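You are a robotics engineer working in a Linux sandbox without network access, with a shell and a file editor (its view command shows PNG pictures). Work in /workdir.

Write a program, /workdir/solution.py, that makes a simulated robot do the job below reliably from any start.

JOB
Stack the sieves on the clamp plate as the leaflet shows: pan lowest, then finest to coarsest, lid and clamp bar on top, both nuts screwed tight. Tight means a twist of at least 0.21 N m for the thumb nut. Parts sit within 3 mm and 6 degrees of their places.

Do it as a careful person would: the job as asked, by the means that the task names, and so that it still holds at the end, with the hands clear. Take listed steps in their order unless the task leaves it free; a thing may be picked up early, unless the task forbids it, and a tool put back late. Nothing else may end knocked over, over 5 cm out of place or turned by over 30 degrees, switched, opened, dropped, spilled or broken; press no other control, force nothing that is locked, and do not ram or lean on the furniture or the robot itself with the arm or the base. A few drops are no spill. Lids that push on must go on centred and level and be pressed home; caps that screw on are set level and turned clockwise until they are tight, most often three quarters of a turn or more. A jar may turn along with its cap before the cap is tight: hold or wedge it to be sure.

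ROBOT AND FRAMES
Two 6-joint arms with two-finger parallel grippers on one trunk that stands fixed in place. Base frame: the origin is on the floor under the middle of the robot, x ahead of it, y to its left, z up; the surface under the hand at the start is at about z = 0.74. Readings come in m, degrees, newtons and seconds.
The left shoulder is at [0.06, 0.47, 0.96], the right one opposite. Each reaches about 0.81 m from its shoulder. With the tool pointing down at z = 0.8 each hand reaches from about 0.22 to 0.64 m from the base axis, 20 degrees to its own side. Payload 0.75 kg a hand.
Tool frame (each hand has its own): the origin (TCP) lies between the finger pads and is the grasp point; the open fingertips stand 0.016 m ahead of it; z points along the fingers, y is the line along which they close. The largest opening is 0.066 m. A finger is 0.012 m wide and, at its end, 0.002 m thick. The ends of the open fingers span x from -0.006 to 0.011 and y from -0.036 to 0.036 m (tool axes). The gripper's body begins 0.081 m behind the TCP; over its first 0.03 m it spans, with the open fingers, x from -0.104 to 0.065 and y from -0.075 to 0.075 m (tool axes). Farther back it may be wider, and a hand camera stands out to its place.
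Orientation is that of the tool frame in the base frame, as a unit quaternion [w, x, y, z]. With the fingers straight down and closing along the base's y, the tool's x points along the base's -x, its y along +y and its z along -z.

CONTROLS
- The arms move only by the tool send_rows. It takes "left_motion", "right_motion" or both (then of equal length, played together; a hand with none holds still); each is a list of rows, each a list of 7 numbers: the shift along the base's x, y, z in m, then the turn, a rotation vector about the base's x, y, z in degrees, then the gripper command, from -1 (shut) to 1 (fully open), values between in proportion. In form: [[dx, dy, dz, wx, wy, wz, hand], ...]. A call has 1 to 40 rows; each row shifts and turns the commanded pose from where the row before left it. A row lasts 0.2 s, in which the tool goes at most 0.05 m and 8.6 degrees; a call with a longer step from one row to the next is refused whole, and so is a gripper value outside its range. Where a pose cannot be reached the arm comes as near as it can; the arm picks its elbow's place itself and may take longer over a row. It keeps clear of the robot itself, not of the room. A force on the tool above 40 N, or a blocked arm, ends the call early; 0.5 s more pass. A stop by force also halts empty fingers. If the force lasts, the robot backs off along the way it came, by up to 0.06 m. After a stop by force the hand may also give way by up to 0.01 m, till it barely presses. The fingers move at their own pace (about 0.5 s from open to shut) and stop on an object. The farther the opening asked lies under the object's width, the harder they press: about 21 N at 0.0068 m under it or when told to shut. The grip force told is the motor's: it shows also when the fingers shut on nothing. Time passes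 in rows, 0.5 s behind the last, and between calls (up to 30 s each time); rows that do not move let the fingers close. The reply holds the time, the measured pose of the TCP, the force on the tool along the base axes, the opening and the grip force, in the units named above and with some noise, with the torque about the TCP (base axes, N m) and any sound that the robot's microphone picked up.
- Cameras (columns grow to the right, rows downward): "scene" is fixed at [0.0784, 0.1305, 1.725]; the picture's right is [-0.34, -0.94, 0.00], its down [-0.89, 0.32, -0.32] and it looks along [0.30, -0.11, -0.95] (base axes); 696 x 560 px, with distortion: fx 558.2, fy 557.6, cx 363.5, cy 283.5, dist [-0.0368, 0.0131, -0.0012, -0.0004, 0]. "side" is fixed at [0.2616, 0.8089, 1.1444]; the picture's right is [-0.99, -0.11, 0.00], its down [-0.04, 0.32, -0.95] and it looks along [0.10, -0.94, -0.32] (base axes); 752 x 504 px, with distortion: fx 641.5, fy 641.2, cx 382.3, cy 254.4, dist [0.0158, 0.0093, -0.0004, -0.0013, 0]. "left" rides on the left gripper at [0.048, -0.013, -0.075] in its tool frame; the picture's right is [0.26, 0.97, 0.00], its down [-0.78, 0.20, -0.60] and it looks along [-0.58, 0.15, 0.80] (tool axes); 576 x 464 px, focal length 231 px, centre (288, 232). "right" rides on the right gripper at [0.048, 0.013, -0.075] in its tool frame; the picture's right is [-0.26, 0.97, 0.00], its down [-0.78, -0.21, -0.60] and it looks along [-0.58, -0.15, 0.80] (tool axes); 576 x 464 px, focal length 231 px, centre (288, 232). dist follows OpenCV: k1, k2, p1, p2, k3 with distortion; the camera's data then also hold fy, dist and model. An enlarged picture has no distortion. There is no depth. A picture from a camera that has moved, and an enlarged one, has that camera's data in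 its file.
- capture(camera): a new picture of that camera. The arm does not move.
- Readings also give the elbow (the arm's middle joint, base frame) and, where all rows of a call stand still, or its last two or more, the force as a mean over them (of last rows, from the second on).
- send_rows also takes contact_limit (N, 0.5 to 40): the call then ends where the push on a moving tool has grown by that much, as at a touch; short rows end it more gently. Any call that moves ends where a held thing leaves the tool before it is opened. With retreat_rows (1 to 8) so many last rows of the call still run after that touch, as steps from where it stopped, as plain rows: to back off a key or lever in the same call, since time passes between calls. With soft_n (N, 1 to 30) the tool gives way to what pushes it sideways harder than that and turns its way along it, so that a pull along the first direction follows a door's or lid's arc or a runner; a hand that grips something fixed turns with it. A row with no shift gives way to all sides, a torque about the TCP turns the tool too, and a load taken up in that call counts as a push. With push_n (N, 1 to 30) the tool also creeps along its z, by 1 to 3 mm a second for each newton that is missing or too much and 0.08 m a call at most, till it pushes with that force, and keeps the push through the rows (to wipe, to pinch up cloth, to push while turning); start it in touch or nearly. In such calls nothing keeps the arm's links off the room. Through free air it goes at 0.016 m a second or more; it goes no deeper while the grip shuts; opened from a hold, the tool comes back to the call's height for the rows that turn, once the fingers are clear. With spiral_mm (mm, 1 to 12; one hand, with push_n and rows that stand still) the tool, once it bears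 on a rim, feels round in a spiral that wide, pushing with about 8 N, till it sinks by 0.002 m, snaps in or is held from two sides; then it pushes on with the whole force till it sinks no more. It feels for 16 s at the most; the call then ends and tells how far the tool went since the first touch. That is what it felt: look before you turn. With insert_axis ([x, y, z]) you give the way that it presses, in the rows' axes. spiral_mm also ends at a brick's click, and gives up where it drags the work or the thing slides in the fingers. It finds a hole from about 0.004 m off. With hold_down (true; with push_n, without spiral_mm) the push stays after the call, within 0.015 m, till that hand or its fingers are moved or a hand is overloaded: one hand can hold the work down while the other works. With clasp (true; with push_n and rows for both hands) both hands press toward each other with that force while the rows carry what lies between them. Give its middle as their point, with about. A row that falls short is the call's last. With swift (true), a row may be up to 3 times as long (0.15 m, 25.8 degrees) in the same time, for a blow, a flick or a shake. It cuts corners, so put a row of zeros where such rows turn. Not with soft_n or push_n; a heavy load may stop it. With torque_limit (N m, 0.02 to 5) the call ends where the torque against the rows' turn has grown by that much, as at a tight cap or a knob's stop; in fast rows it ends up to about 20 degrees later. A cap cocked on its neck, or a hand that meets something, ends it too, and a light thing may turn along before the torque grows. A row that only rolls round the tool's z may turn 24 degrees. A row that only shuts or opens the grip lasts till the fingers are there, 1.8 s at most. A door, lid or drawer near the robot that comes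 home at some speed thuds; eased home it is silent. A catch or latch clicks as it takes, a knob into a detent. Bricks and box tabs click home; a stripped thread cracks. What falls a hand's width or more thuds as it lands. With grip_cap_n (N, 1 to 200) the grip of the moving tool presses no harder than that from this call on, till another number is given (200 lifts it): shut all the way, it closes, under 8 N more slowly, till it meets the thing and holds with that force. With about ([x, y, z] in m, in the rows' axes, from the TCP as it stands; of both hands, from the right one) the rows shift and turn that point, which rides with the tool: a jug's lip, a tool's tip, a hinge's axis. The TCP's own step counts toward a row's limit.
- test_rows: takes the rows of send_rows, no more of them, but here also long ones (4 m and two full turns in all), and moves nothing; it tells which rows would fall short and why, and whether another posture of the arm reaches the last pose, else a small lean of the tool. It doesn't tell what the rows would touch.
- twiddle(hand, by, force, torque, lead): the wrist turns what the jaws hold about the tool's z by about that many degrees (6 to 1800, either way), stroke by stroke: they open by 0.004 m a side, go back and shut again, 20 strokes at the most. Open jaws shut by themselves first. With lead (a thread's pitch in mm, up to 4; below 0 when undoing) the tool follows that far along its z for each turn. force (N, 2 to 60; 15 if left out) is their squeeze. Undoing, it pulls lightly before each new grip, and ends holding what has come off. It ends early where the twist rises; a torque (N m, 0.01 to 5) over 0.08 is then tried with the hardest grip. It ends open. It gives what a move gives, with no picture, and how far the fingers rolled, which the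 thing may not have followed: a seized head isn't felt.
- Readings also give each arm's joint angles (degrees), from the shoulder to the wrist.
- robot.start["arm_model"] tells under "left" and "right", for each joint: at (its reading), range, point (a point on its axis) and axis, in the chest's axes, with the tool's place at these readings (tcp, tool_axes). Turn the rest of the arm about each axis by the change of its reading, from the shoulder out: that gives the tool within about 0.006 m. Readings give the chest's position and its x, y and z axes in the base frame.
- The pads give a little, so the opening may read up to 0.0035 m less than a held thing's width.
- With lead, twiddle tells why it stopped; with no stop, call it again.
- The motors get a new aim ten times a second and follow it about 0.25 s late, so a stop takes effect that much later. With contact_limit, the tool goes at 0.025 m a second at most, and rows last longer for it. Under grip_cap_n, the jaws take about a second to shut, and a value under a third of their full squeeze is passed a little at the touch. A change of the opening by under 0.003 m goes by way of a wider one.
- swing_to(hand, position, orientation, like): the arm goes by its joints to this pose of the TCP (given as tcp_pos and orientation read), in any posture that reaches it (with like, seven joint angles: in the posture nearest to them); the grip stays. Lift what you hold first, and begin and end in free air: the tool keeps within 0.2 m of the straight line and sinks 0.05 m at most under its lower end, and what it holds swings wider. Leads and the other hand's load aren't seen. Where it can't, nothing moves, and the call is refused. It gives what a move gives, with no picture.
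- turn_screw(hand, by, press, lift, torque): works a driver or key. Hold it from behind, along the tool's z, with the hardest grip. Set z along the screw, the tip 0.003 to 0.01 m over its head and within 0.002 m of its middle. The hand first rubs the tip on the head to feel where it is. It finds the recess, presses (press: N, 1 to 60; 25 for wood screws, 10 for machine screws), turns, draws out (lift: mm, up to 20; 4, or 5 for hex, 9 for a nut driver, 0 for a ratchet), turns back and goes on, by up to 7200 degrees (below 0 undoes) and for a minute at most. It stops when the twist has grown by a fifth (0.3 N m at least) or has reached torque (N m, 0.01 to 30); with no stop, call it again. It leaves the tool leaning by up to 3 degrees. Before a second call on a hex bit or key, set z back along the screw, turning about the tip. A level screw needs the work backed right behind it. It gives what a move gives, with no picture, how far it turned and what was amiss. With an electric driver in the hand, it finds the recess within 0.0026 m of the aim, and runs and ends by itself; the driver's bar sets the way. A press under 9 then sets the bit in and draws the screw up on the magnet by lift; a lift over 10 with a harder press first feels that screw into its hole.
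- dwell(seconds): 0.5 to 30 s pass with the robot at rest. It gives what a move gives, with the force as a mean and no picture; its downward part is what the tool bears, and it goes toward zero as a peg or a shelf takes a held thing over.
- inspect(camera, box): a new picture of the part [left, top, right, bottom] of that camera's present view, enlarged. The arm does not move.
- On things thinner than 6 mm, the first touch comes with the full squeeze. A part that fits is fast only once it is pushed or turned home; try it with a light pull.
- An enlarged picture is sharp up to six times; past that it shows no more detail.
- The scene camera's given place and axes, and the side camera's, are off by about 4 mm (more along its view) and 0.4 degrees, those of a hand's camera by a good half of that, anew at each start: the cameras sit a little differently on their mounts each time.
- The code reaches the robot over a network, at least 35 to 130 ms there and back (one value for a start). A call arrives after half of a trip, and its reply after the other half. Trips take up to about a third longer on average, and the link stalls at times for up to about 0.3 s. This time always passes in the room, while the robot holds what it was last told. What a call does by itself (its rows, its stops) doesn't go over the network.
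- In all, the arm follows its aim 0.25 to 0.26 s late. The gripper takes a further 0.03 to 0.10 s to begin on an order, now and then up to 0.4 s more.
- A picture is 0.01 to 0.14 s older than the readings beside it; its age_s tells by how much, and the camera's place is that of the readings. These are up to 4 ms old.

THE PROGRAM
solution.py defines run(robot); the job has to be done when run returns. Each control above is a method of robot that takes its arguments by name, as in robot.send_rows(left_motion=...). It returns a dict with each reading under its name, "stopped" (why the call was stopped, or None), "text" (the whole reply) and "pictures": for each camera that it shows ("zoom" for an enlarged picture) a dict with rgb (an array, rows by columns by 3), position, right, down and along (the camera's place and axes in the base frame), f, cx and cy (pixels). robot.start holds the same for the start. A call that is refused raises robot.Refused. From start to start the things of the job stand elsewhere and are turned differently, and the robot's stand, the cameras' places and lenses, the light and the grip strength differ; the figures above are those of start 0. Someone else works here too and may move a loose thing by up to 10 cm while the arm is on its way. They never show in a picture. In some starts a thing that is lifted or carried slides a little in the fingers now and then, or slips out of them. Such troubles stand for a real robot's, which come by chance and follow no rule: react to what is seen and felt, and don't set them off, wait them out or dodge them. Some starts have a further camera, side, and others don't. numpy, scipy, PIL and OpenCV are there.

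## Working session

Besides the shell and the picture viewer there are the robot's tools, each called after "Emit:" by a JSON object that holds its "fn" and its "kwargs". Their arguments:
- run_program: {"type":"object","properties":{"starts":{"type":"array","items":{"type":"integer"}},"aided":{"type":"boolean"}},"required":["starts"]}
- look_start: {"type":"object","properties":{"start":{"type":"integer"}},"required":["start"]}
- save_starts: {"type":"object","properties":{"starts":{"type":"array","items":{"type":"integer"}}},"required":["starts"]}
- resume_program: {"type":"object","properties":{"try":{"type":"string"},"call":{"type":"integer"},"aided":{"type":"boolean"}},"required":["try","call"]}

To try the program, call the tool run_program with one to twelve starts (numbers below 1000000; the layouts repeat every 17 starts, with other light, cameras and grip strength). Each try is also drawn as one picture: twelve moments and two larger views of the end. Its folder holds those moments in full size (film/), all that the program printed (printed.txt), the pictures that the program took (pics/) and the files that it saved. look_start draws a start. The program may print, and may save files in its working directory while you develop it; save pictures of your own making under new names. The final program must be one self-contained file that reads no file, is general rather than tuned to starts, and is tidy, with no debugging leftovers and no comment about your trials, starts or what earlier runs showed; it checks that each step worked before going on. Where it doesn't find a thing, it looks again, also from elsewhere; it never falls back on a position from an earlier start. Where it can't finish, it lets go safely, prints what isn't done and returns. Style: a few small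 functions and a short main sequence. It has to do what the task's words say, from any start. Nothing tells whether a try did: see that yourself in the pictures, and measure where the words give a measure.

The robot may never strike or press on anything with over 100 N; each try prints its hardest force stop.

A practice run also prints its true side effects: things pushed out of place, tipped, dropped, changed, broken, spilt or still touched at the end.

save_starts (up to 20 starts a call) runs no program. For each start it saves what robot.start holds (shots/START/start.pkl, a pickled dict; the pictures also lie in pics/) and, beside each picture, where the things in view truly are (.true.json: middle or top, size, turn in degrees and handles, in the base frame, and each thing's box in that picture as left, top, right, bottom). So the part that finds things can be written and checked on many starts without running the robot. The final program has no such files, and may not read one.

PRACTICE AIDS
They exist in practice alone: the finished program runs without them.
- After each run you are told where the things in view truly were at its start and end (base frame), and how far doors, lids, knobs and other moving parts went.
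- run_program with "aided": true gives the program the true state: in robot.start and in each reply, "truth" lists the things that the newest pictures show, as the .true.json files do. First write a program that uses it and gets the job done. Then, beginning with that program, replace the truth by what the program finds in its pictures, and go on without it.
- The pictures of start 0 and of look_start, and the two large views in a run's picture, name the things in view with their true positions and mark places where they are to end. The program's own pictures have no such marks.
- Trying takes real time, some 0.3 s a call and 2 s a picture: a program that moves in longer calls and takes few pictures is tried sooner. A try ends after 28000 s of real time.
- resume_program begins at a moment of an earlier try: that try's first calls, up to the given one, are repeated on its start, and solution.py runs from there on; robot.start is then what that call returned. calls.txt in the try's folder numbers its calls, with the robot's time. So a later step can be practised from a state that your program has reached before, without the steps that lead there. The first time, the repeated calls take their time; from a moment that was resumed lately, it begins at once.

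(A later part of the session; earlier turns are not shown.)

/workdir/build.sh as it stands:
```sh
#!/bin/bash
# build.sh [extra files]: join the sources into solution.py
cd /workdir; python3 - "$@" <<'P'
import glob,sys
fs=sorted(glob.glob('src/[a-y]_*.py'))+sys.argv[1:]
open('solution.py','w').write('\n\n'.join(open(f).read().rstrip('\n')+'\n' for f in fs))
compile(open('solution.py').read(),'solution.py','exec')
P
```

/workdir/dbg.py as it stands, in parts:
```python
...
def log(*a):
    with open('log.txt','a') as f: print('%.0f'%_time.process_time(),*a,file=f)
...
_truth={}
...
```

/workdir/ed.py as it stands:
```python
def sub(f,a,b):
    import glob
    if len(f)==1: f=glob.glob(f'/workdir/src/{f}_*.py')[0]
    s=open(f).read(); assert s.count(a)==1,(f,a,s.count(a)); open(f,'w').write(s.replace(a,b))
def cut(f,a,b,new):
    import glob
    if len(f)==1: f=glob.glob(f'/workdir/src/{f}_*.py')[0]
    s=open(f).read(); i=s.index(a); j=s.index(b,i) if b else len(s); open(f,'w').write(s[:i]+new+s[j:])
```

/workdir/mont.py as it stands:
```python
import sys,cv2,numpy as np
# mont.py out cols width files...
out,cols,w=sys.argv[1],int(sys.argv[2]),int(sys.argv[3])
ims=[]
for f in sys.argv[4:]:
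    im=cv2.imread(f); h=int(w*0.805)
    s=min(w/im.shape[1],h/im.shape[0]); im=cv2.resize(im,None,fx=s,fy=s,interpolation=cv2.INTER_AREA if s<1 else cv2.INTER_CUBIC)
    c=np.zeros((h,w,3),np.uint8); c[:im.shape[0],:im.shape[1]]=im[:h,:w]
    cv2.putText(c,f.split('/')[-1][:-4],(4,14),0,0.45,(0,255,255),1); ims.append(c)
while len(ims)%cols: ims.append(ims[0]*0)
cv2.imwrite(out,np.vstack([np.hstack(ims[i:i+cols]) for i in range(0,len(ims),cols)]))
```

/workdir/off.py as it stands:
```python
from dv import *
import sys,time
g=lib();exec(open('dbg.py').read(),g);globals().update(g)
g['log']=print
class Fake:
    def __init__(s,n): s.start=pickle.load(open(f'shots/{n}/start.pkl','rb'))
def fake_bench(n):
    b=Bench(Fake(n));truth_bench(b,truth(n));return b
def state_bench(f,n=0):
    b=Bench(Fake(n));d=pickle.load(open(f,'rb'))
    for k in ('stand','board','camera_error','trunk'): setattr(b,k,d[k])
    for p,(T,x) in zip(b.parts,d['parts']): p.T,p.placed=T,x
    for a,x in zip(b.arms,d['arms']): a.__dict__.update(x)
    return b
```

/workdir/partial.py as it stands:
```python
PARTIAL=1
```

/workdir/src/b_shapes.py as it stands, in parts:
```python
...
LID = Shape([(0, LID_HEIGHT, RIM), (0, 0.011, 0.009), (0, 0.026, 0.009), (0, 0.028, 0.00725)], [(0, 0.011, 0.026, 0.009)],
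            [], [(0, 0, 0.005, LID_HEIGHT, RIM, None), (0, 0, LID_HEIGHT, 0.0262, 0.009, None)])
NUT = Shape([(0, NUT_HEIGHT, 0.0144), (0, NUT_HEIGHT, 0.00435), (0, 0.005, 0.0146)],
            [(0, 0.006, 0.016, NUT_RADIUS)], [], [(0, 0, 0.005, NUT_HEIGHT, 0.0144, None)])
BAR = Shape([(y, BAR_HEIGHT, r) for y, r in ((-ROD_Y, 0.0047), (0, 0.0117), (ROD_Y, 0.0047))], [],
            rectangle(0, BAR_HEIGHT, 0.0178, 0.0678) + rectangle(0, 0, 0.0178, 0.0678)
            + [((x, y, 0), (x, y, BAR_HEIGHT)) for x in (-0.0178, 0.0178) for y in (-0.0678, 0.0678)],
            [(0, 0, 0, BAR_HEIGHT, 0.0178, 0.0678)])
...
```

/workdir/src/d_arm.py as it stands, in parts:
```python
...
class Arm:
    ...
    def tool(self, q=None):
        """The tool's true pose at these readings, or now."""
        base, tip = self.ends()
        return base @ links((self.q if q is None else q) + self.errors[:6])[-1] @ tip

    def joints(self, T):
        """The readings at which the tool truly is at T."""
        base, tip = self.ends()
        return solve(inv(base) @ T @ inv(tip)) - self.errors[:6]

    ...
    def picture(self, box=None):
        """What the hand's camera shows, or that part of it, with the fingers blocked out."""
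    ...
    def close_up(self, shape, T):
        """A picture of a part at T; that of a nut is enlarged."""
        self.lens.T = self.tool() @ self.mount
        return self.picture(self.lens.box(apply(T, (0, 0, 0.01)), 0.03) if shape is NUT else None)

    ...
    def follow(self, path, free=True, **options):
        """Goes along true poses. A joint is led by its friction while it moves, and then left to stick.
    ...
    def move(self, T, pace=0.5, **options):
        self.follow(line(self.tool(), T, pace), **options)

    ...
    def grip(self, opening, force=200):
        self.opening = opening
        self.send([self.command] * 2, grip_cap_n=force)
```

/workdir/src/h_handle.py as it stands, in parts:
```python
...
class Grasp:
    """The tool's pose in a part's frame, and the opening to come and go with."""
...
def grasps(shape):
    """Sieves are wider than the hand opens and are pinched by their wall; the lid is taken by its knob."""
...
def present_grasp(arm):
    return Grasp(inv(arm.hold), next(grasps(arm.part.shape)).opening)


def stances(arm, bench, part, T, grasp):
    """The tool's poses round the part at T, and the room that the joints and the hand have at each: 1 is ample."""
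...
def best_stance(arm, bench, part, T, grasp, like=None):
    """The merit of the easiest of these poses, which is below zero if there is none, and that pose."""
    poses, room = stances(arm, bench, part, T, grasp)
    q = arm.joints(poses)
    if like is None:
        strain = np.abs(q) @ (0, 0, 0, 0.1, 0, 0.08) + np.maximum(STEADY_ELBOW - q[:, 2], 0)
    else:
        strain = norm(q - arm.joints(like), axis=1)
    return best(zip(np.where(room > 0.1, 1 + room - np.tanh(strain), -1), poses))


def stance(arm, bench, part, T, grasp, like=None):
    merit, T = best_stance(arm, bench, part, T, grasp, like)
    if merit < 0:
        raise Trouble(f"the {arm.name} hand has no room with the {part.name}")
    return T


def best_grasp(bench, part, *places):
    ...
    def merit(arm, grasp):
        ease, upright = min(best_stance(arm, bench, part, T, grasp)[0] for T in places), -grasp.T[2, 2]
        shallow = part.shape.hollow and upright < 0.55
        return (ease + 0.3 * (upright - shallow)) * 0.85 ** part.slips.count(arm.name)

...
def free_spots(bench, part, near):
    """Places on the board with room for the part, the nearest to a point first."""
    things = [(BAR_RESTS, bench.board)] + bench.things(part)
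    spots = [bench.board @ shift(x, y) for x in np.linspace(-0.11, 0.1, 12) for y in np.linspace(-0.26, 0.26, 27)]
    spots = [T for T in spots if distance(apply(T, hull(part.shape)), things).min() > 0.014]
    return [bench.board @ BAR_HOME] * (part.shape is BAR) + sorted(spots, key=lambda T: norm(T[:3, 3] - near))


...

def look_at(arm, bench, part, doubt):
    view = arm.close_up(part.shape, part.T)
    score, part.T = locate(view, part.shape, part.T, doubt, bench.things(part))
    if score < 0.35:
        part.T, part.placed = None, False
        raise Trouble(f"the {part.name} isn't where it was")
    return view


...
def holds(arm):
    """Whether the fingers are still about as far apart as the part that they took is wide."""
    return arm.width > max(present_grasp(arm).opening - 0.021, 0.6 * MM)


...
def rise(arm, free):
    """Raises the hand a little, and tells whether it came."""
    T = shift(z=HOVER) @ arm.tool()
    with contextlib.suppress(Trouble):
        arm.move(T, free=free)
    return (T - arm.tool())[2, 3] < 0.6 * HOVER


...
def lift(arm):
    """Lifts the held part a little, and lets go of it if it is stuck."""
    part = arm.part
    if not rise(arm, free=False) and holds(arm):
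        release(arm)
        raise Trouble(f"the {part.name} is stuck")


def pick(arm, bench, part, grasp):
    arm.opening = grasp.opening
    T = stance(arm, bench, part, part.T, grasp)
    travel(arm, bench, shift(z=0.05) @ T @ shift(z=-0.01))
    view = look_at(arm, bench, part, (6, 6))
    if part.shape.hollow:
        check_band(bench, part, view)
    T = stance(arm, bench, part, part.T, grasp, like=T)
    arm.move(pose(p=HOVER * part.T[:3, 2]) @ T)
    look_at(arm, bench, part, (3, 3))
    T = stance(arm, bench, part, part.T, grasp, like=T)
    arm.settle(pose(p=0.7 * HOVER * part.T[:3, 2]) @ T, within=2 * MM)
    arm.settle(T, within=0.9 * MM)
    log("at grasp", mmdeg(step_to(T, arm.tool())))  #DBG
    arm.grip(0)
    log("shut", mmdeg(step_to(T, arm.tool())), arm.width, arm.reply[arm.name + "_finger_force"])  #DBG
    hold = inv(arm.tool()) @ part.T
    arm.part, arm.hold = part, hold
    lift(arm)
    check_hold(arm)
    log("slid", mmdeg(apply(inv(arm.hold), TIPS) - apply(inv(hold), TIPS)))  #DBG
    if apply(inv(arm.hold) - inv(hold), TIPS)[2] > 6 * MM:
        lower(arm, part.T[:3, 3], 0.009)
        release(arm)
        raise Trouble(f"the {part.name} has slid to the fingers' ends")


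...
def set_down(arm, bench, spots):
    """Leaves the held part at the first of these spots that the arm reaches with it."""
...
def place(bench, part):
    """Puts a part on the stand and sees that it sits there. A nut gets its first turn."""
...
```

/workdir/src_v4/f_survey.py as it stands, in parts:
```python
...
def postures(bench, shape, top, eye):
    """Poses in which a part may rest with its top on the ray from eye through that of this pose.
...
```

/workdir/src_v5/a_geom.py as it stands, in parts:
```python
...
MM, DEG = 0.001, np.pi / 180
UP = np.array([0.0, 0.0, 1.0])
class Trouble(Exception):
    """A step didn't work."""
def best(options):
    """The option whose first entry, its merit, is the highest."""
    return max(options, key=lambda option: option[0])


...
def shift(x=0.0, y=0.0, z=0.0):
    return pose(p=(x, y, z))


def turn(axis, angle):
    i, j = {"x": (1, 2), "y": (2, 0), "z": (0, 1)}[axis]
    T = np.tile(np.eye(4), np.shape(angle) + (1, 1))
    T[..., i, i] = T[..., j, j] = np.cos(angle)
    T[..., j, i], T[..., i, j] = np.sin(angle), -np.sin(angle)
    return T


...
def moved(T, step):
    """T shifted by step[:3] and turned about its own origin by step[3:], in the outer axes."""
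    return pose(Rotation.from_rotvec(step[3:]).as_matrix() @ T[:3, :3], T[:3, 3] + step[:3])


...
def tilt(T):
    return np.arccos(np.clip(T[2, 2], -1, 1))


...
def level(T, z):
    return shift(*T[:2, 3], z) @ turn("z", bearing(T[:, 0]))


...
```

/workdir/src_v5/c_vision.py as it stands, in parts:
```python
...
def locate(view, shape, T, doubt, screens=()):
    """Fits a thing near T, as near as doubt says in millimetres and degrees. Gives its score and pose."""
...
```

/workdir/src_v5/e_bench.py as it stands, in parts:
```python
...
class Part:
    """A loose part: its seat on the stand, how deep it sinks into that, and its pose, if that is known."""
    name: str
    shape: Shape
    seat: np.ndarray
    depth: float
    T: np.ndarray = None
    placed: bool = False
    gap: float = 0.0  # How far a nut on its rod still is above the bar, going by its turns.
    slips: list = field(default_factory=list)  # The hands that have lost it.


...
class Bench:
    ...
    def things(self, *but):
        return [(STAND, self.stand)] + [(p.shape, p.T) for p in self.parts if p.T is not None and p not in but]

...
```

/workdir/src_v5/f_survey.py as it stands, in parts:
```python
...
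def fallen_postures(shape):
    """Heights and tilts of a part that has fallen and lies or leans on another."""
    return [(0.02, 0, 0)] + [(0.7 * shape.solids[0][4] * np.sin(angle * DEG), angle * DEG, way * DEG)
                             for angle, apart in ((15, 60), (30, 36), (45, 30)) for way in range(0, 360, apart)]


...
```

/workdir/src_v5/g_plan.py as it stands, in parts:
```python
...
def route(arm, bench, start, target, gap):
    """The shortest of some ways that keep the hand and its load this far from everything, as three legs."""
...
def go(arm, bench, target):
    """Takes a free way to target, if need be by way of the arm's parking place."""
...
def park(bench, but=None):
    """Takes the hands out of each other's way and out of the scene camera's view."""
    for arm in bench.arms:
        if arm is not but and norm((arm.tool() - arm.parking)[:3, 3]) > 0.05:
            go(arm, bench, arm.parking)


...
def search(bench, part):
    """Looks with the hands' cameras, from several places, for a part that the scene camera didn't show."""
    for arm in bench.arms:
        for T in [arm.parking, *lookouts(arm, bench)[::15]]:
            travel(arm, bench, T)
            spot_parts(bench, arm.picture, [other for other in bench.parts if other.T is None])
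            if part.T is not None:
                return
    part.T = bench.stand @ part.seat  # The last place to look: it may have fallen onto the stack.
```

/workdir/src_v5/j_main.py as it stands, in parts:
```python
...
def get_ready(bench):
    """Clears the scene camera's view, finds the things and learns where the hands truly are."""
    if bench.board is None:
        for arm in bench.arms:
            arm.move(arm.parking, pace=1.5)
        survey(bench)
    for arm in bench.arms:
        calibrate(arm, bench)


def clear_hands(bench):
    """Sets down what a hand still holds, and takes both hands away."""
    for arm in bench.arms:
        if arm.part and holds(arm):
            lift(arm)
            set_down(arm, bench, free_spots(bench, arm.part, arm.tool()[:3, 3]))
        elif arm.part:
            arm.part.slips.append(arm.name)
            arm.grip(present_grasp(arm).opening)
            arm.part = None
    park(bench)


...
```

```bash
cd /workdir; for s in 143 165 156 158 161 166; do echo "== $s"; grep -n "LANDED\|TROUBLE\|^[0-9]* ==\|relay" runs/044_start$s/log.txt | tail -14 | cut -c1-170; done
```

```text
== 143
1539:345 == coarsest sieve 1.78 left 35
1541:346 TROUBLE the coarsest sieve isn't where it was attempt>put_on>place>fetch>pick>look_at
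2528:499 == coarsest sieve 1.25 left 55
2529:504 relay 1.4497174744719772 None
2531:505 TROUBLE the coarsest sieve isn't where it was attempt>put_on>place>fetch>pick>look_at
3424:658 == coarsest sieve -0.6 left 10
3425:664 relay -0.39887402298188696 None
3426:664 TROUBLE no hand can bring the coarsest sieve to its seat attempt>put_on>place>fetch
3675:710 == coarsest sieve -0.6 left 10
3676:715 relay -0.39887402298188696 None
3677:715 TROUBLE no hand can bring the coarsest sieve to its seat attempt>put_on>place>fetch
3926:755 == coarsest sieve -0.6 left 10
3927:760 relay -0.39887402298188696 None
3928:760 TROUBLE no hand can bring the coarsest sieve to its seat attempt>put_on>place>fetch
== 165
1014:220 relay 1.7941913613459193 [[ 1.    0.    0.    0.39]
1019:221 TROUBLE the fine sieve isn't where it was attempt>put_on>place>fetch>pick>look_at
1671:344 == fine sieve 1.39 right 50
1672:350 relay 1.5945773196503885 None
1675:351 TROUBLE this is the pan, not the fine sieve attempt>put_on>place>fetch>pick>check_band
2326:484 == fine sieve 1.46 right 50
2327:490 relay 1.6615044161757586 None
2329:491 TROUBLE the fine sieve isn't where it was attempt>put_on>place>fetch>pick>look_at
2889:601 == fine sieve 1.16 right 40
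2890:607 relay 1.3649386166504103 None
2892:608 TROUBLE the fine sieve isn't where it was attempt>put_on>place>fetch>pick>look_at
3544:744 == fine sieve 1.45 right 50
3545:752 relay 1.6450826952040296 None
3547:753 TROUBLE the fine sieve isn't where it was attempt>put_on>place>fetch>pick>look_at
== 156
663:160 == lid 1.75 left 35
665:161 TROUBLE the lid isn't where it was attempt>put_on>place>fetch>pick>look_at
1232:230 == lid -0.6 left 10
1233:234 relay -0.39887402298188696 None
1234:234 TROUBLE no hand can bring the lid to its seat attempt>put_on>place>fetch
1338:255 == lid -0.6 left 10
1339:258 relay -0.39887402298188696 None
1340:258 TROUBLE no hand can bring the lid to its seat attempt>put_on>place>fetch
1444:277 == lid -0.6 left 10
1445:280 relay -0.39887402298188696 None
1446:280 TROUBLE no hand can bring the lid to its seat attempt>put_on>place>fetch
1550:301 == lid -0.6 left 10
1551:304 relay -0.39887402298188696 None
1552:304 TROUBLE no hand can bring the lid to its seat attempt>put_on>place>fetch
== 158
1503:335 relay -0.39887402298188696 None
1504:335 TROUBLE no hand can bring the clamp bar to its seat attempt>put_on>place>fetch
1543:347 == clamp bar -0.6 right 10
1544:350 relay -0.39887402298188696 None
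1545:350 TROUBLE no hand can bring the clamp bar to its seat attempt>put_on>place>fetch
1584:359 == clamp bar -0.6 right 10
1585:363 relay -0.39887402298188696 None
1586:363 TROUBLE no hand can bring the clamp bar to its seat attempt>put_on>place>fetch
1625:373 == clamp bar -0.6 right 10
1626:377 relay -0.39887402298188696 None
1627:377 TROUBLE no hand can bring the clamp bar to its seat attempt>put_on>place>fetch
1666:387 == clamp bar -0.6 right 10
1667:391 relay -0.39887402298188696 None
1668:391 TROUBLE no hand can bring the clamp bar to its seat attempt>put_on>place>fetch
== 161
571:156 relay -0.39887402298188696 None
572:156 TROUBLE no hand can bring the clamp bar to its seat attempt>put_on>place>fetch
608:167 == clamp bar -0.6 right 10
609:171 relay -0.39887402298188696 None
610:171 TROUBLE no hand can bring the clamp bar to its seat attempt>put_on>place>fetch
646:180 == clamp bar -0.6 right 10
647:184 relay -0.39887402298188696 None
648:184 TROUBLE no hand can bring the clamp bar to its seat attempt>put_on>place>fetch
684:193 == clamp bar -0.6 right 10
685:196 relay -0.39887402298188696 None
686:196 TROUBLE no hand can bring the clamp bar to its seat attempt>put_on>place>fetch
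722:206 == clamp bar -0.6 right 10
723:210 relay -0.39887402298188696 None
724:210 TROUBLE no hand can bring the clamp bar to its seat attempt>put_on>place>fetch
== 166
333:92 == coarsest sieve 1.54 left 60
334:100 relay 2.2518880013030502 [[1.   0.   0.   0.46]
361:105 LANDED [('coarsest sieve', [-0.227, 0.068, -0.012], 180)]
362:105 TROUBLE test drop attempt>put_on>place>seat>drop_test
468:130 == coarsest sieve 1.85 right 20
472:132 TROUBLE something is in the right hand's way attempt>put_on>place>fetch>pick>settle>trim
578:153 == coarsest sieve 1.85 right 20
581:154 TROUBLE this is the pan, not the coarsest sieve attempt>put_on>place>fetch>pick>check_band
687:179 == coarsest sieve 1.85 right 20
693:180 TROUBLE stopped in row 3 (right hand): the force on the tool passed its limit at 40 N (the readings are from after the stop); the commanded pose is now the measur
803:205 == coarsest sieve 1.85 right 20
818:206 TROUBLE something is in the right hand's way attempt>put_on>place>fetch>pick>settle>trim
927:233 == coarsest sieve 1.85 right 20
940:234 TROUBLE stopped in row 3 (right hand): the force on the tool passed its limit at 41 N (the readings are from after the stop); the commanded pose is now the measur
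```

```bash
cd /workdir; for s in 143 165 156 158 161; do echo "== $s"; grep "LANDED" runs/044_start$s/log.txt | tail -1;grep "DROPPING" runs/044_start$s/log.txt | tail -1; grep FINAL runs/044_start$s/log.txt | head -1 | cut -c1-600; grep spotted runs/044_start$s/log.txt | tail -5 | cut -c1-120; done; python3 mont.py /tmp/m.png 3 520 runs/044_start{143,165,156,158,161,166}/end_scene.jpg
```

```text
== 143
294 LANDED [('coarsest sieve', [0.009, -0.008, 0.15], 31)]
294 DROPPING coarsest sieve 29 31 [0.533, 0.025, 0.968]
761 FINAL scene [('sieve pan', [0.536, 0.005, 0.785], 0), ('finest sieve', [0.536, 0.005, 0.811], 0), ('fine sieve', [0.536, 0.005, 0.837], 0), ('medium sieve', [0.536, 0.004, 0.863], 0), ('coarse sieve', [0.536, 0.004, 0.889], 0), ('coarsest sieve', [0.538, 0.007, 0.918], 31), ('sieve lid', [0.557, 0.325, 0.762], 15), ('clamp bar', [0.412, 0.005, 0.763], 0), ('thumb nut', [0.412, -0.251, 0.758], 0), ('thumb nut', [0.312, -0.142, 0.748], 0)]
628 spotted [('coarsest sieve', False)]
646 spotted [('coarsest sieve', False)]
658 spotted [('coarsest sieve', [0.587, -0.002, 0.782])]
710 spotted [('coarsest sieve', [0.587, -0.002, 0.782]), ('lid', [0.548, 0.331, 0.742]), ('clamp bar', [0.404, 0.014, 0.
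755 spotted [('coarsest sieve', [0.587, -0.002, 0.782]), ('lid', [0.548, 0.331, 0.742]), ('clamp bar', [0.404, 0.014, 0.
== 165
146 LANDED [('fine sieve', [0.008, -0.0, 0.072], 12)]
146 DROPPING fine sieve 21 21 [0.491, -0.176, 0.832]
754 FINAL scene [('sieve pan', [0.537, -0.145, 0.785], 0), ('finest sieve', [0.538, -0.145, 0.811], 0), ('fine sieve', [0.538, -0.147, 0.84], 12), ('medium sieve', [0.409, 0.134, 0.766], 0), ('coarse sieve', [0.632, -0.289, 0.766], 0), ('coarsest sieve', [0.584, 0.042, 0.766], 0), ('sieve lid', [0.581, 0.146, 0.764], 0), ('clamp bar', [0.412, -0.145, 0.763], 0), ('thumb nut', [0.325, -0.208, 0.748], 0), ('thumb nut', [0.457, -0.481, 0.748], 0)]
677 spotted [('fine sieve', False), ('medium sieve', [0.399, 0.131, 0.748]), ('coarse sieve', [0.625, -0.29, 0.748]), ('
696 spotted [('fine sieve', False)]
715 spotted [('fine sieve', False)]
737 spotted [('fine sieve', False)]
744 spotted [('fine sieve', [0.586, -0.196, 0.75])]
== 156
141 LANDED [('sieve lid', [0.005, 0.008, 0.174], 20)]
141 DROPPING lid 29 31 [0.548, 0.029, 0.96]
304 FINAL scene [('sieve pan', [0.537, 0.005, 0.785], 0), ('finest sieve', [0.536, 0.006, 0.811], 0), ('fine sieve', [0.537, 0.005, 0.837], 0), ('medium sieve', [0.537, 0.005, 0.863], 0), ('coarse sieve', [0.537, 0.005, 0.889], 0), ('coarsest sieve', [0.538, 0.005, 0.915], 0), ('sieve lid', [0.54, 0.009, 0.942], 20), ('clamp bar', [0.412, 0.005, 0.763], 0), ('thumb nut', [0.35, -0.111, 0.75], 15), ('thumb nut', [0.345, 0.002, 0.748], 0)]
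220 spotted [('lid', False)]
230 spotted [('lid', [0.668, 0.054, 0.781])]
255 spotted [('lid', [0.668, 0.054, 0.781]), ('clamp bar', [0.41, 0.001, 0.757]), ('left nut', [0.344, -0.003, 0.738]), 
277 spotted [('lid', [0.668, 0.054, 0.781]), ('clamp bar', [0.41, 0.001, 0.757]), ('left nut', [0.344, -0.003, 0.738]), 
301 spotted [('lid', [0.668, 0.054, 0.781]), ('clamp bar', [0.41, 0.001, 0.757]), ('left nut', [0.344, -0.003, 0.738]), 
== 158
321 LANDED [('clamp bar', [-0.1, 0.008, -0.007], 23)]
321 DROPPING clamp bar 9 15 [0.389, -0.03, 0.879]
392 FINAL scene [('sieve pan', [0.487, -0.044, 0.785], 0), ('finest sieve', [0.486, -0.044, 0.811], 0), ('fine sieve', [0.486, -0.043, 0.837], 0), ('medium sieve', [0.486, -0.044, 0.863], 0), ('coarse sieve', [0.487, -0.044, 0.889], 0), ('coarsest sieve', [0.486, -0.044, 0.915], 0), ('sieve lid', [0.486, -0.044, 0.939], 0), ('clamp bar', [0.39, -0.034, 0.761], 23), ('thumb nut', [0.3, -0.043, 0.75], 15), ('thumb nut', [0.562, -0.297, 0.758], 0)]
331 spotted [('clamp bar', [0.391, -0.03, 0.755]), ('left nut', [0.305, -0.039, 0.74]), ('right nut', [0.563, -0.293, 0.
347 spotted [('clamp bar', [0.391, -0.03, 0.755]), ('left nut', [0.305, -0.039, 0.741]), ('right nut', [0.563, -0.293, 0
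359 spotted [('clamp bar', [0.391, -0.03, 0.755]), ('left nut', [0.305, -0.039, 0.74]), ('right nut', [0.563, -0.293, 0.
373 spotted [('clamp bar', [0.391, -0.03, 0.755]), ('left nut', [0.305, -0.039, 0.74]), ('right nut', [0.563, -0.293, 0.
386 spotted [('clamp bar', [0.391, -0.03, 0.755]), ('left nut', [0.305, -0.039, 0.74]), ('right nut', [0.563, -0.293, 0.
== 161
140 LANDED [('clamp bar', [-0.09, 0.011, -0.009], 16)]
140 DROPPING clamp bar 10 15 [0.449, 0.012, 0.902]
211 FINAL scene [('sieve pan', [0.537, 0.005, 0.785], 0), ('finest sieve', [0.537, 0.006, 0.811], 0), ('fine sieve', [0.536, 0.006, 0.837], 0), ('medium sieve', [0.536, 0.006, 0.863], 0), ('coarse sieve', [0.535, 0.007, 0.889], 0), ('coarsest sieve', [0.535, 0.007, 0.915], 0), ('sieve lid', [0.536, 0.007, 0.939], 0), ('clamp bar', [0.449, 0.009, 0.759], 16), ('thumb nut', [0.608, -0.245, 0.758], 0), ('thumb nut', [0.539, -0.134, 0.758], 0)]
151 spotted [('clamp bar', [0.45, 0.003, 0.754]), ('left nut', [0.54, -0.141, 0.75]), ('right nut', [0.609, -0.252, 0.75
167 spotted [('clamp bar', [0.45, 0.003, 0.754]), ('left nut', [0.54, -0.141, 0.75]), ('right nut', [0.609, -0.252, 0.75
180 spotted [('clamp bar', [0.45, 0.003, 0.754]), ('left nut', [0.54, -0.141, 0.75]), ('right nut', [0.609, -0.252, 0.75
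193 spotted [('clamp bar', [0.45, 0.003, 0.754]), ('left nut', [0.54, -0.141, 0.75]), ('right nut', [0.609, -0.252, 0.75
205 spotted [('clamp bar', [0.45, 0.003, 0.754]), ('left nut', [0.54, -0.141, 0.75]), ('right nut', [0.609, -0.252, 0.75
```

View /tmp/m.png

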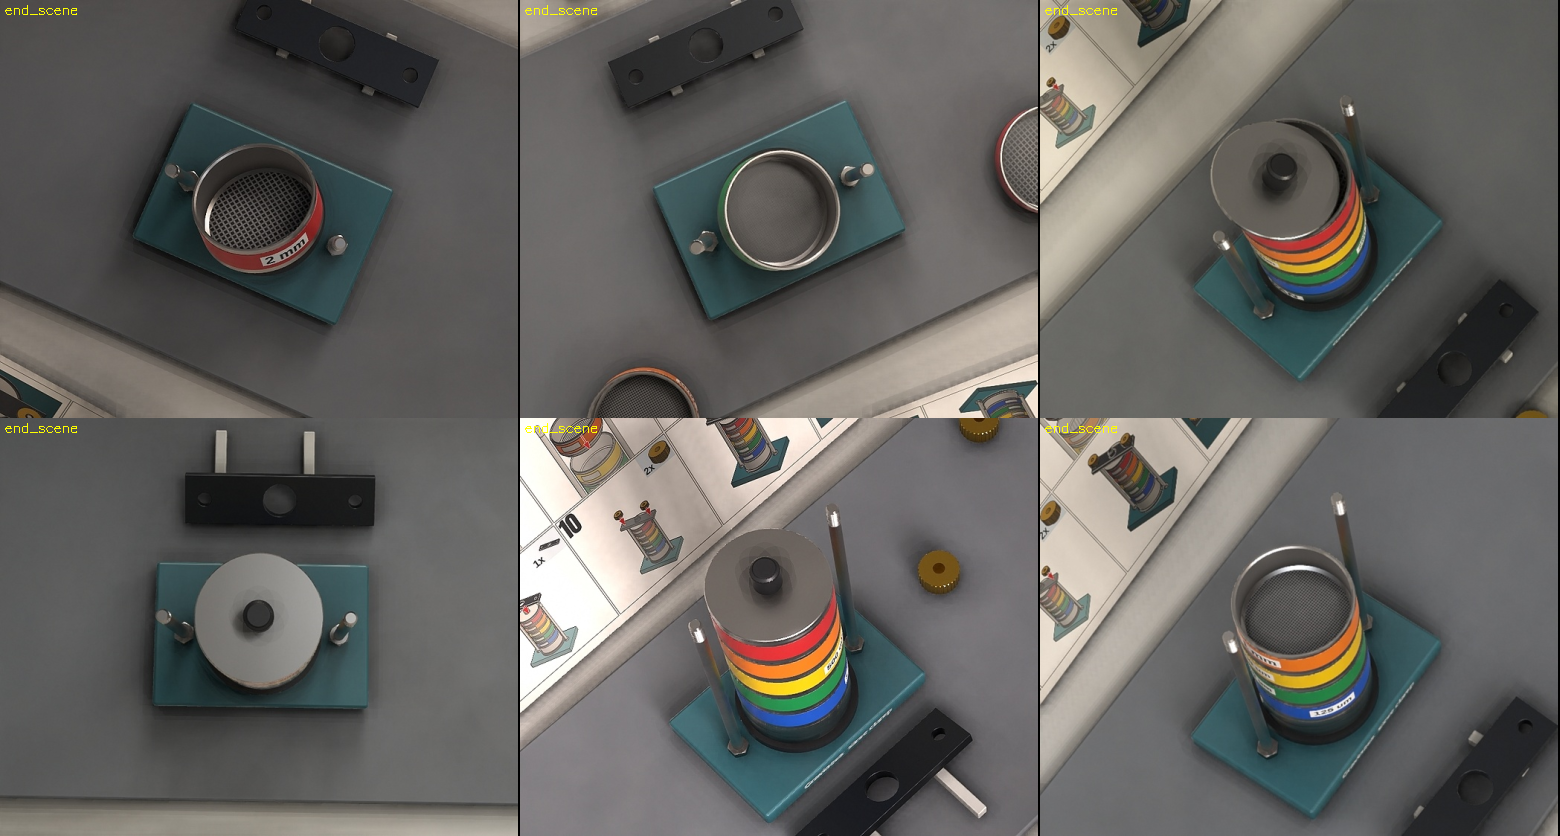

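```bash
cd /workdir; cat > e3.py <<'E'
from off import *
import glob
g['log']=lambda *a:None
for s in (158,161):
    f=sorted(glob.glob(f'runs/044_start{s}/state*.pkl'),key=lambda f:int(f.split('state')[1][:-4]))[-1]
    b=state_bench(f);p=b.parts[7];print(s,p.T.round(2),(p.T-b.stand)[:3,3]*1000)
    for roll in (0,10,-10,20,-20):
      for arm in b.arms:
        out=[]
        for gr in grasps(BAR):
            G=Grasp(shift(z=.004)@turn('y',roll*DEG)@shift(z=-.004)@gr.T,gr.opening)
            po,room=stances(arm,b,p,p.T,G)
            out.append('%.1f/%.1f'%(room.max(),stances(arm,b,p,b.stand@p.seat,G)[1].max()))
        print(roll,arm.name[0],' '.join(out))
E
python3 e3.py; ls runs/044_start143/pics | tail -8; grep -c . runs/044_start143/calls.txt; grep -h "LANDED.*bar" runs/044*/log.txt; grep -l "clamp bar isn't in the fingers\|left the tool" runs/04[0-3]*/log.txt
```

```text
158 [[ 0.9   0.01  0.43  0.39]
 [-0.01  1.   -0.   -0.03]
 [-0.43 -0.    0.9   0.76]
 [ 0.    0.    0.    1.  ]] [-98.83  11.92 -13.  ]
0 l -2.5/-2.5 -2.5/-2.5 -2.5/-2.5 -2.5/-2.5 -1.0/-2.5 -1.2/-2.5 -0.1/-2.5 -0.1/-2.5 -2.5/-2.5 -2.5/-2.5 -2.5/-2.5 -2.5/-2.5 -2.5/-0.4 -2.5/-0.5 -2.5/0.5 -2.5/0.6 -1.6/0.5 -1.7/1.0 -1.5/0.4 -1.2/0.9 -1.3/0.4 -1.5/0.9
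0 r -0.0/-2.5 -0.0/-2.5 -2.5/-2.5 -2.5/-2.5 -2.5/-0.6 -2.5/-0.7 -2.5/0.5 -2.5/0.4 -2.5/0.6 -2.5/1.0 -2.5/0.6 -2.5/1.0 -2.5/0.5 -2.5/1.0 -2.5/0.5 -2.5/1.0 -2.5/0.5 -2.5/1.0 -2.1/0.4 -2.2/0.9 -1.3/0.4 -1.5/0.9
10 l -2.5/-2.5 -2.5/-2.5 -0.1/-2.5 -0.2/-2.5 -2.4/-2.5 -2.4/-2.5 -1.9/-2.5 -2.1/-2.5 -2.2/-0.7 -2.3/-0.8 -2.0/0.1 -2.1/0.4 -1.5/0.0 -1.6/0.5 -0.6/-0.0 -0.7/0.5 -0.2/-0.0 0.1/0.4 -0.6/-0.1 -0.1/0.4 -1.0/-0.1 -0.7/0.4
10 r -2.5/-2.5 -2.5/-2.5 -0.8/-2.5 -1.0/-2.5 -0.2/-2.5 -0.2/-2.5 -2.5/-2.5 -2.5/-2.5 -2.5/-0.5 -2.5/-0.7 -2.5/-0.0 -2.5/0.5 -2.5/-0.0 -2.5/0.4 -2.5/-0.1 -2.5/0.4 -2.5/-0.1 -2.5/0.4 -2.5/-0.1 -2.5/0.3 -2.5/-0.2 -2.5/0.3
-10 l -2.5/-2.5 -2.5/-2.5 -2.5/-2.5 -2.5/-2.5 -2.5/-2.5 -2.5/-2.5 -2.5/-2.5 -2.5/-2.5 -0.7/-2.5 -0.7/-2.5 -0.2/-2.5 -0.2/-2.5 -2.5/-2.5 -2.5/-2.5 -2.5/-1.3 -2.5/-1.6 -2.5/-0.1 -2.5/0.0 -2.5/-0.1 -2.5/0.3 -1.6/-0.2 -1.4/0.3
-10 r -2.5/-0.5 -2.5/-0.6 -2.5/0.2 -2.5/0.5 -2.5/0.2 -2.5/0.7 -2.5/0.1 -2.5/0.6 -2.5/0.1 -2.5/0.6 -2.1/0.1 -2.2/0.5 -2.1/0.0 -2.2/0.5 -1.7/-0.0 -1.9/0.5 -1.0/-0.0 -1.2/0.4 -0.5/-0.1 -0.2/0.4 -1.0/-0.1 -0.7/0.4
20 l -2.5/-2.5 -2.5/-2.5 -2.5/-2.5 -2.5/-2.5 -1.7/-1.1 -1.7/-1.2 -0.7/-0.4 -0.7/0.0 0.2/-0.5 0.2/-0.0 0.6/-0.5 0.5/-0.0 0.6/-0.5 1.0/-0.1 0.6/-0.5 1.0/-0.1 0.6/-0.5 1.0/-0.1 0.4/-0.5 0.8/-0.2 -0.1/-0.5 0.4/-0.2
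20 r -2.5/-2.5 -2.5/-2.5 -1.8/-2.5 -2.0/-2.5 -2.5/-2.5 -2.5/-2.5 -0.8/-2.5 -0.9/-2.5 -0.4/-2.5 -0.4/-2.5 -0.0/-2.2 -0.1/-2.5 -2.5/-0.1 -2.5/-0.3 -2.5/-0.5 -2.5/-0.2 -2.5/-0.5 -2.5/-0.2 -2.5/-0.5 -2.5/-0.2 -2.5/-0.6 -2.5/-0.3
-20 l -2.5/-2.5 -2.5/-2.5 -2.5/-2.5 -2.5/-2.5 -2.5/-2.5 -2.5/-2.5 -2.5/-2.5 -2.5/-2.5 -2.5/-2.5 -2.5/-2.5 -1.3/-2.5 -1.4/-2.5 -0.7/-2.5 -0.7/-2.5 -0.3/-2.5 -0.4/-2.5 -0.1/-2.5 -0.1/-2.5 -2.5/-0.1 -2.5/-0.3 -2.5/-0.6 -2.3/-0.3
-20 r -2.5/-0.3 -2.5/0.1 -2.5/-0.4 -2.5/0.1 -2.5/-0.4 -2.5/0.1 -2.5/-0.4 -2.5/0.0 -2.0/-0.5 -2.0/-0.0 -1.0/-0.5 -1.1/-0.0 -0.1/-0.6 -0.2/-0.1 0.4/-0.5 0.4/-0.1 0.6/-0.5 0.6/-0.1 0.4/-0.5 0.8/-0.2 -0.1/-0.5 0.4/-0.2
161 [[ 0.96  0.01  0.29  0.45]
 [-0.02  1.    0.01  0.  ]
 [-0.29 -0.01  0.96  0.75]
 [ 0.    0.    0.    1.  ]] [-88.82   4.65 -14.07]
0 l -2.5/-2.5 -2.5/-2.5 -2.5/-2.5 -2.5/-2.5 -1.3/-2.5 -1.4/-2.5 -0.1/-2.5 -0.1/-2.5 -2.5/-2.5 -2.5/-2.5 -2.5/-2.5 -2.5/-2.5 -2.5/-2.5 -2.5/-2.5 -2.2/-1.2 -2.4/-1.4 -1.0/-0.0 -1.2/-0.1 -1.2/0.4 -0.7/0.6 -1.5/0.4 -1.1/0.9
0 r -2.5/-2.5 -2.5/-2.5 -2.5/-2.5 -2.5/-2.5 -1.3/-2.5 -1.5/-2.5 -0.1/-2.5 -0.1/-2.5 -2.5/-2.5 -2.5/-2.5 -2.5/-2.5 -2.5/-2.5 -2.5/-1.7 -2.5/-2.1 -2.5/-0.1 -2.5/-0.2 -2.1/0.4 -2.2/0.6 -1.1/0.4 -1.1/0.9 -1.3/0.4 -1.0/0.9
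10 l -1.2/-2.5 -1.3/-2.5 -2.5/-2.5 -2.5/-2.5 -2.5/-2.5 -2.5/-2.5 -1.7/-2.5 -1.8/-2.5 -0.9/-2.5 -1.0/-2.5 -1.1/-0.8 -1.1/-0.9 -0.6/0.0 -0.7/0.2 -0.2/-0.0 0.0/0.5 -0.3/-0.0 -0.1/0.4 -0.3/-0.1 -0.2/0.4 -0.7/-0.1 -0.3/0.4
10 r -2.5/-2.5 -2.5/-2.5 -2.5/-2.5 -2.5/-2.5 -2.5/-2.5 -2.5/-2.5 -2.5/-2.5 -2.5/-2.5 -0.9/-2.5 -1.1/-2.5 -0.3/-2.5 -0.3/-2.5 -2.5/-2.5 -2.5/-2.5 -2.5/-2.5 -2.5/-2.5 -2.5/-1.2 -2.5/-1.5 -2.5/-0.2 -2.5/-0.1 -2.3/-0.2 -1.9/0.3
-10 l -2.5/-2.5 -2.5/-2.5 -2.5/-2.5 -2.5/-2.5 -2.5/-2.5 -2.5/-2.5 -2.5/-2.5 -2.5/-2.5 -1.5/-2.5 -1.8/-2.5 -0.5/-2.5 -0.5/-2.5 -0.2/-2.5 -0.2/-2.5 -2.5/-2.5 -2.5/-2.5 -2.5/-2.5 -2.5/-2.5 -1.9/-1.0 -2.1/-1.2 -2.5/-0.2 -2.0/-0.0
-10 r -2.5/-2.5 -2.5/-2.5 -0.0/-2.5 -0.1/-2.5 -2.5/-2.5 -2.5/-2.5 -2.5/-2.5 -2.5/-2.5 -2.1/-1.5 -2.1/-1.6 -1.1/-0.0 -1.1/-0.1 -0.9/0.0 -0.9/0.5 -0.5/-0.0 -0.6/0.5 -0.3/-0.0 -0.2/0.4 -0.3/-0.1 -0.1/0.4 -0.6/-0.1 -0.2/0.4
20 l -2.5/-2.5 -2.5/-2.5 -2.3/-2.5 -2.3/-2.5 -1.6/-2.5 -1.5/-2.5 -0.7/-0.3 -0.7/-0.3 0.1/-0.5 0.2/-0.0 0.5/-0.5 0.6/-0.0 0.5/-0.6 0.7/-0.1 0.5/-0.5 0.6/-0.1 0.3/-0.5 0.6/-0.1 0.1/-0.5 0.5/-0.2 -0.1/-0.5 0.3/-0.2
20 r -2.5/-2.5 -2.5/-2.5 -2.5/-2.5 -2.5/-2.5 -2.5/-2.5 -2.5/-2.5 -2.5/-2.5 -2.5/-2.5 -2.5/-2.5 -2.5/-2.5 -2.5/-2.5 -2.5/-2.5 -0.9/-2.5 -1.0/-2.5 -0.5/-2.5 -0.5/-2.5 -0.2/-2.5 -0.2/-2.5 -0.1/-2.5 -0.1/-2.5 -2.5/-0.3 -2.5/-0.5
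-20 l -2.5/-2.5 -2.5/-2.5 -2.5/-2.5 -2.5/-2.5 -2.5/-2.5 -2.5/-2.5 -2.5/-2.5 -2.5/-2.5 -2.5/-2.5 -2.5/-2.5 -2.5/-2.5 -2.5/-2.5 -1.3/-2.5 -1.6/-2.5 -0.8/-2.5 -0.8/-2.5 -0.5/-2.5 -0.5/-2.5 -0.3/-2.5 -0.3/-2.5 -0.2/-2.0 -0.2/-2.5
-20 r -2.5/-2.5 -2.5/-2.5 -2.5/-2.5 -2.5/-2.5 -2.5/-1.1 -2.5/-1.2 -1.8/-0.5 -1.8/0.0 -1.1/-0.5 -1.0/-0.0 -0.2/-0.5 -0.2/-0.0 0.3/-0.6 0.3/-0.1 0.5/-0.5 0.6/-0.1 0.4/-0.5 0.6/-0.1 0.2/-0.5 0.6/-0.2 0.0/-0.5 0.4/-0.2
695_scene.json
695_scene.png
696_zoom.json
696_zoom.png
697_side.json
697_side.png
698_zoom.json
698_zoom.png
648
881 LANDED [('clamp bar', [-0.125, 0.003, -0.005], 0)]
321 LANDED [('clamp bar', [-0.1, 0.008, -0.007], 23)]
140 LANDED [('clamp bar', [-0.09, 0.011, -0.009], 16)]
runs/040_start103/log.txt
runs/040_start109/log.txt
runs/040_start32/log.txt
runs/041_start117/log.txt
runs/042_start132/log.txt
runs/042_start139/log.txt
runs/043_start143/log.txt
runs/043_start146/log.txt
```

```bash
cd /workdir; python3 - <<'E'
from ed import *
sub('h','''    poses, room = stances(arm, bench, part, T, grasp)
    q = arm.joints(poses)
''','''    poses, room = stances(arm, bench, part, T, grasp)
    if part.shape is BAR and room.max() < 0.1:  # A bar that leans out of reach is taken as if it lay level.
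        poses, room = stances(arm, bench, part, level(T, T[2, 3] - 0.008 * np.sin(tilt(T))), grasp)
        room /= 2
    q = arm.joints(poses)
''')
sub('h','''def look_at(arm, bench, part, doubt):
    view = arm.close_up(part.shape, part.T)
    score, part.T = locate(view, part.shape, part.T, doubt, bench.things(part))
    if score < 0.35:
''','''def look_at(arm, bench, part, doubt, postures=()):
    """Fits the part in a hand's picture, as it is thought to lie or in one of these other postures."""
    view, screens = arm.close_up(part.shape, part.T), bench.things(part)
    others = [moved(part.T, np.r_[0.3 * ground * UP, angle * turn("z", way)[:3, 1]]) for ground, angle, way in postures]
    fits = [locate(view, part.shape, T, doubt, screens) for T in [part.T] + others]
    score, part.T = best(fits[:1] + [(score - 0.15, T) for score, T in fits[1:]])
    if score < 0.35:
''')
sub('h','''    view = look_at(arm, bench, part, (6, 6))
''','''    view = look_at(arm, bench, part, (6, 6), fallen_postures(part.shape) if part.mishaps else ())
''')
sub('h','part.slips.count','part.mishaps.count')
sub('h','''    if merit < 0:
        raise Trouble(f"no hand can''','''    if merit < 0:
        part.T = None
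        raise Trouble(f"no hand can''')
sub('h','''    if not rise(arm, free=False) and holds(arm):
''','''    if not rise(arm, free=False) and holds(arm):
        part.mishaps.append(arm.name)
''')
sub('e','''    slips: list = field(default_factory=list)  # The hands that have lost it.''','''    mishaps: list = field(default_factory=list)  # The hands that have lost it or had to give it up.''')
sub('f','part.slips','part.mishaps')
sub('g','''    part.T = bench.stand @ part.seat  # The last place to look: it may have fallen onto the stack.
''','''    raise Trouble(f"no camera shows the {part.name}")
''')
cut('j','''    for arm in bench.arms:
        if arm.part and holds''','''    park(bench)
''','''    for arm in [arm for arm in bench.arms if arm.part]:
        part = arm.part
        part.mishaps.append(arm.name)
        if holds(arm):
            lift(arm)
            set_down(arm, bench, free_spots(bench, part, arm.tool()[:3, 3]))
        else:  # Unless it shows elsewhere, it has fallen onto the stack.
            arm.grip(present_grasp(arm).opening)
            arm.part, part.T = None, bench.stand @ part.seat
''')
E
grep -n "slips" src/*.py; sed -n 12,28p src/j_main.py; grep -h -B1 -A3 "LANDED" runs/044*/log.txt | grep LANDED | awk '{print}' | cut -c1-90 | grep ", 0\.[01][0-9]*\], " | head -30
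```

```text
def clear_hands(bench):
    """Sets down what a hand still holds, and takes both hands away."""
    for arm in [arm for arm in bench.arms if arm.part]:
        part = arm.part
        part.mishaps.append(arm.name)
        if holds(arm):
            lift(arm)
            set_down(arm, bench, free_spots(bench, part, arm.tool()[:3, 3]))
        else:  # Unless it shows elsewhere, it has fallen onto the stack.
            arm.grip(present_grasp(arm).opening)
            arm.part, part.T = None, bench.stand @ part.seat
    park(bench)


def attempt(bench, step, *args):
    """Looks whether the stand has shifted and does a step; where that goes wrong, looks at everything and tries again."""
48 LANDED [('sieve pan', [-0.106, 0.071, 0.011], 25)]
107 LANDED [('finest sieve', [-0.083, -0.012, 0.01], 23)]
294 LANDED [('coarsest sieve', [0.009, -0.008, 0.15], 31)]
101 LANDED [('finest sieve', [-0.064, -0.062, 0.011], 25)]
152 LANDED [('fine sieve', [-0.079, -0.076, 0.007], 17)]
282 LANDED [('coarsest sieve', [-0.092, -0.01, 0.01], 23)]
100 LANDED [('finest sieve', [-0.063, -0.007, 0.019], 60)]
915 LANDED [('thumb nut', [0.001, 0.056, 0.19], 0), ('thumb nut', [-0.438, -0.368, -0.754]
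141 LANDED [('sieve lid', [0.005, 0.008, 0.174], 20)]
157 LANDED [('medium sieve', [-0.086, 0.018, 0.016], 1)]
42 LANDED [('finest sieve', [-0.091, -0.03, 0.009], 20)]
100 LANDED [('finest sieve', [-0.06, -0.224, 0.017], 44)]
38 LANDED [('sieve pan', [-0.066, 0.007, 0.017], 12)]
146 LANDED [('fine sieve', [0.008, -0.0, 0.072], 12)]
58 LANDED [('coarse sieve', [-0.073, -0.067, 0.011], 25)]
```

```bash
cd /workdir; cat > drop2.py <<'E'
DROP=0.25
_dropped=set()
def drop_test(arm,bench,target):
    if arm.part.name in _dropped: return
    _dropped.add(arm.part.name)
    rng=np.random.default_rng(int(abs(bench.stand[0,3])*1e9)+len(_dropped))
    if rng.random()>{BAR:1,LID:.5}.get(arm.part.shape,DROP): return
    park(bench,but=arm)
    if arm.part.shape is BAR:
        legs=route(arm,bench,arm.tool(),target,0.014)
        if not legs: return
        path=np.concatenate(legs)
        if len(path)<6: return
        k=rng.integers(len(path)//2,len(path)*3//4+1)
        arm.follow(path[:k-2]); log('DROPPING',arm.part.name,k,len(path),(arm.tool()@arm.hold)[:3,3].round(3).tolist())
        arm.opening=arm.width+0.004
        try: arm.follow(path[k-2:k])
        finally: arm.grip(0)
    else:
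        go(arm,bench,shift(rng.uniform(-.009,.003),rng.uniform(-.002,.002),rng.uniform(0,.015))@target)
        log('DROPPING',arm.part.name,(arm.tool()@arm.hold)[:3,3].round(3).tolist())
        arm.grip(arm.width+0.005); arm.move(shift(z=.015)@arm.tool()); arm.grip(0)
    bench.picture()
    log('LANDED',[(t['name'],np.round(np.array(t['centre'])-bench.stand[:3,3],3).tolist(),t.get('tilt')) for t in _truth.get('now') or [] if 'centre' in t and (arm.part.name in t['name'] or 'nut' in arm.part.name and 'nut' in t['name'])])
    raise Trouble('test drop')
def tighten(*a): pass
def put_on(bench, part):
    if not part.placed and part.shape is not NUT:
        place(bench, part)
E
./build.sh dbg.py partial.py drop2.py
```

```text
(no output)
```

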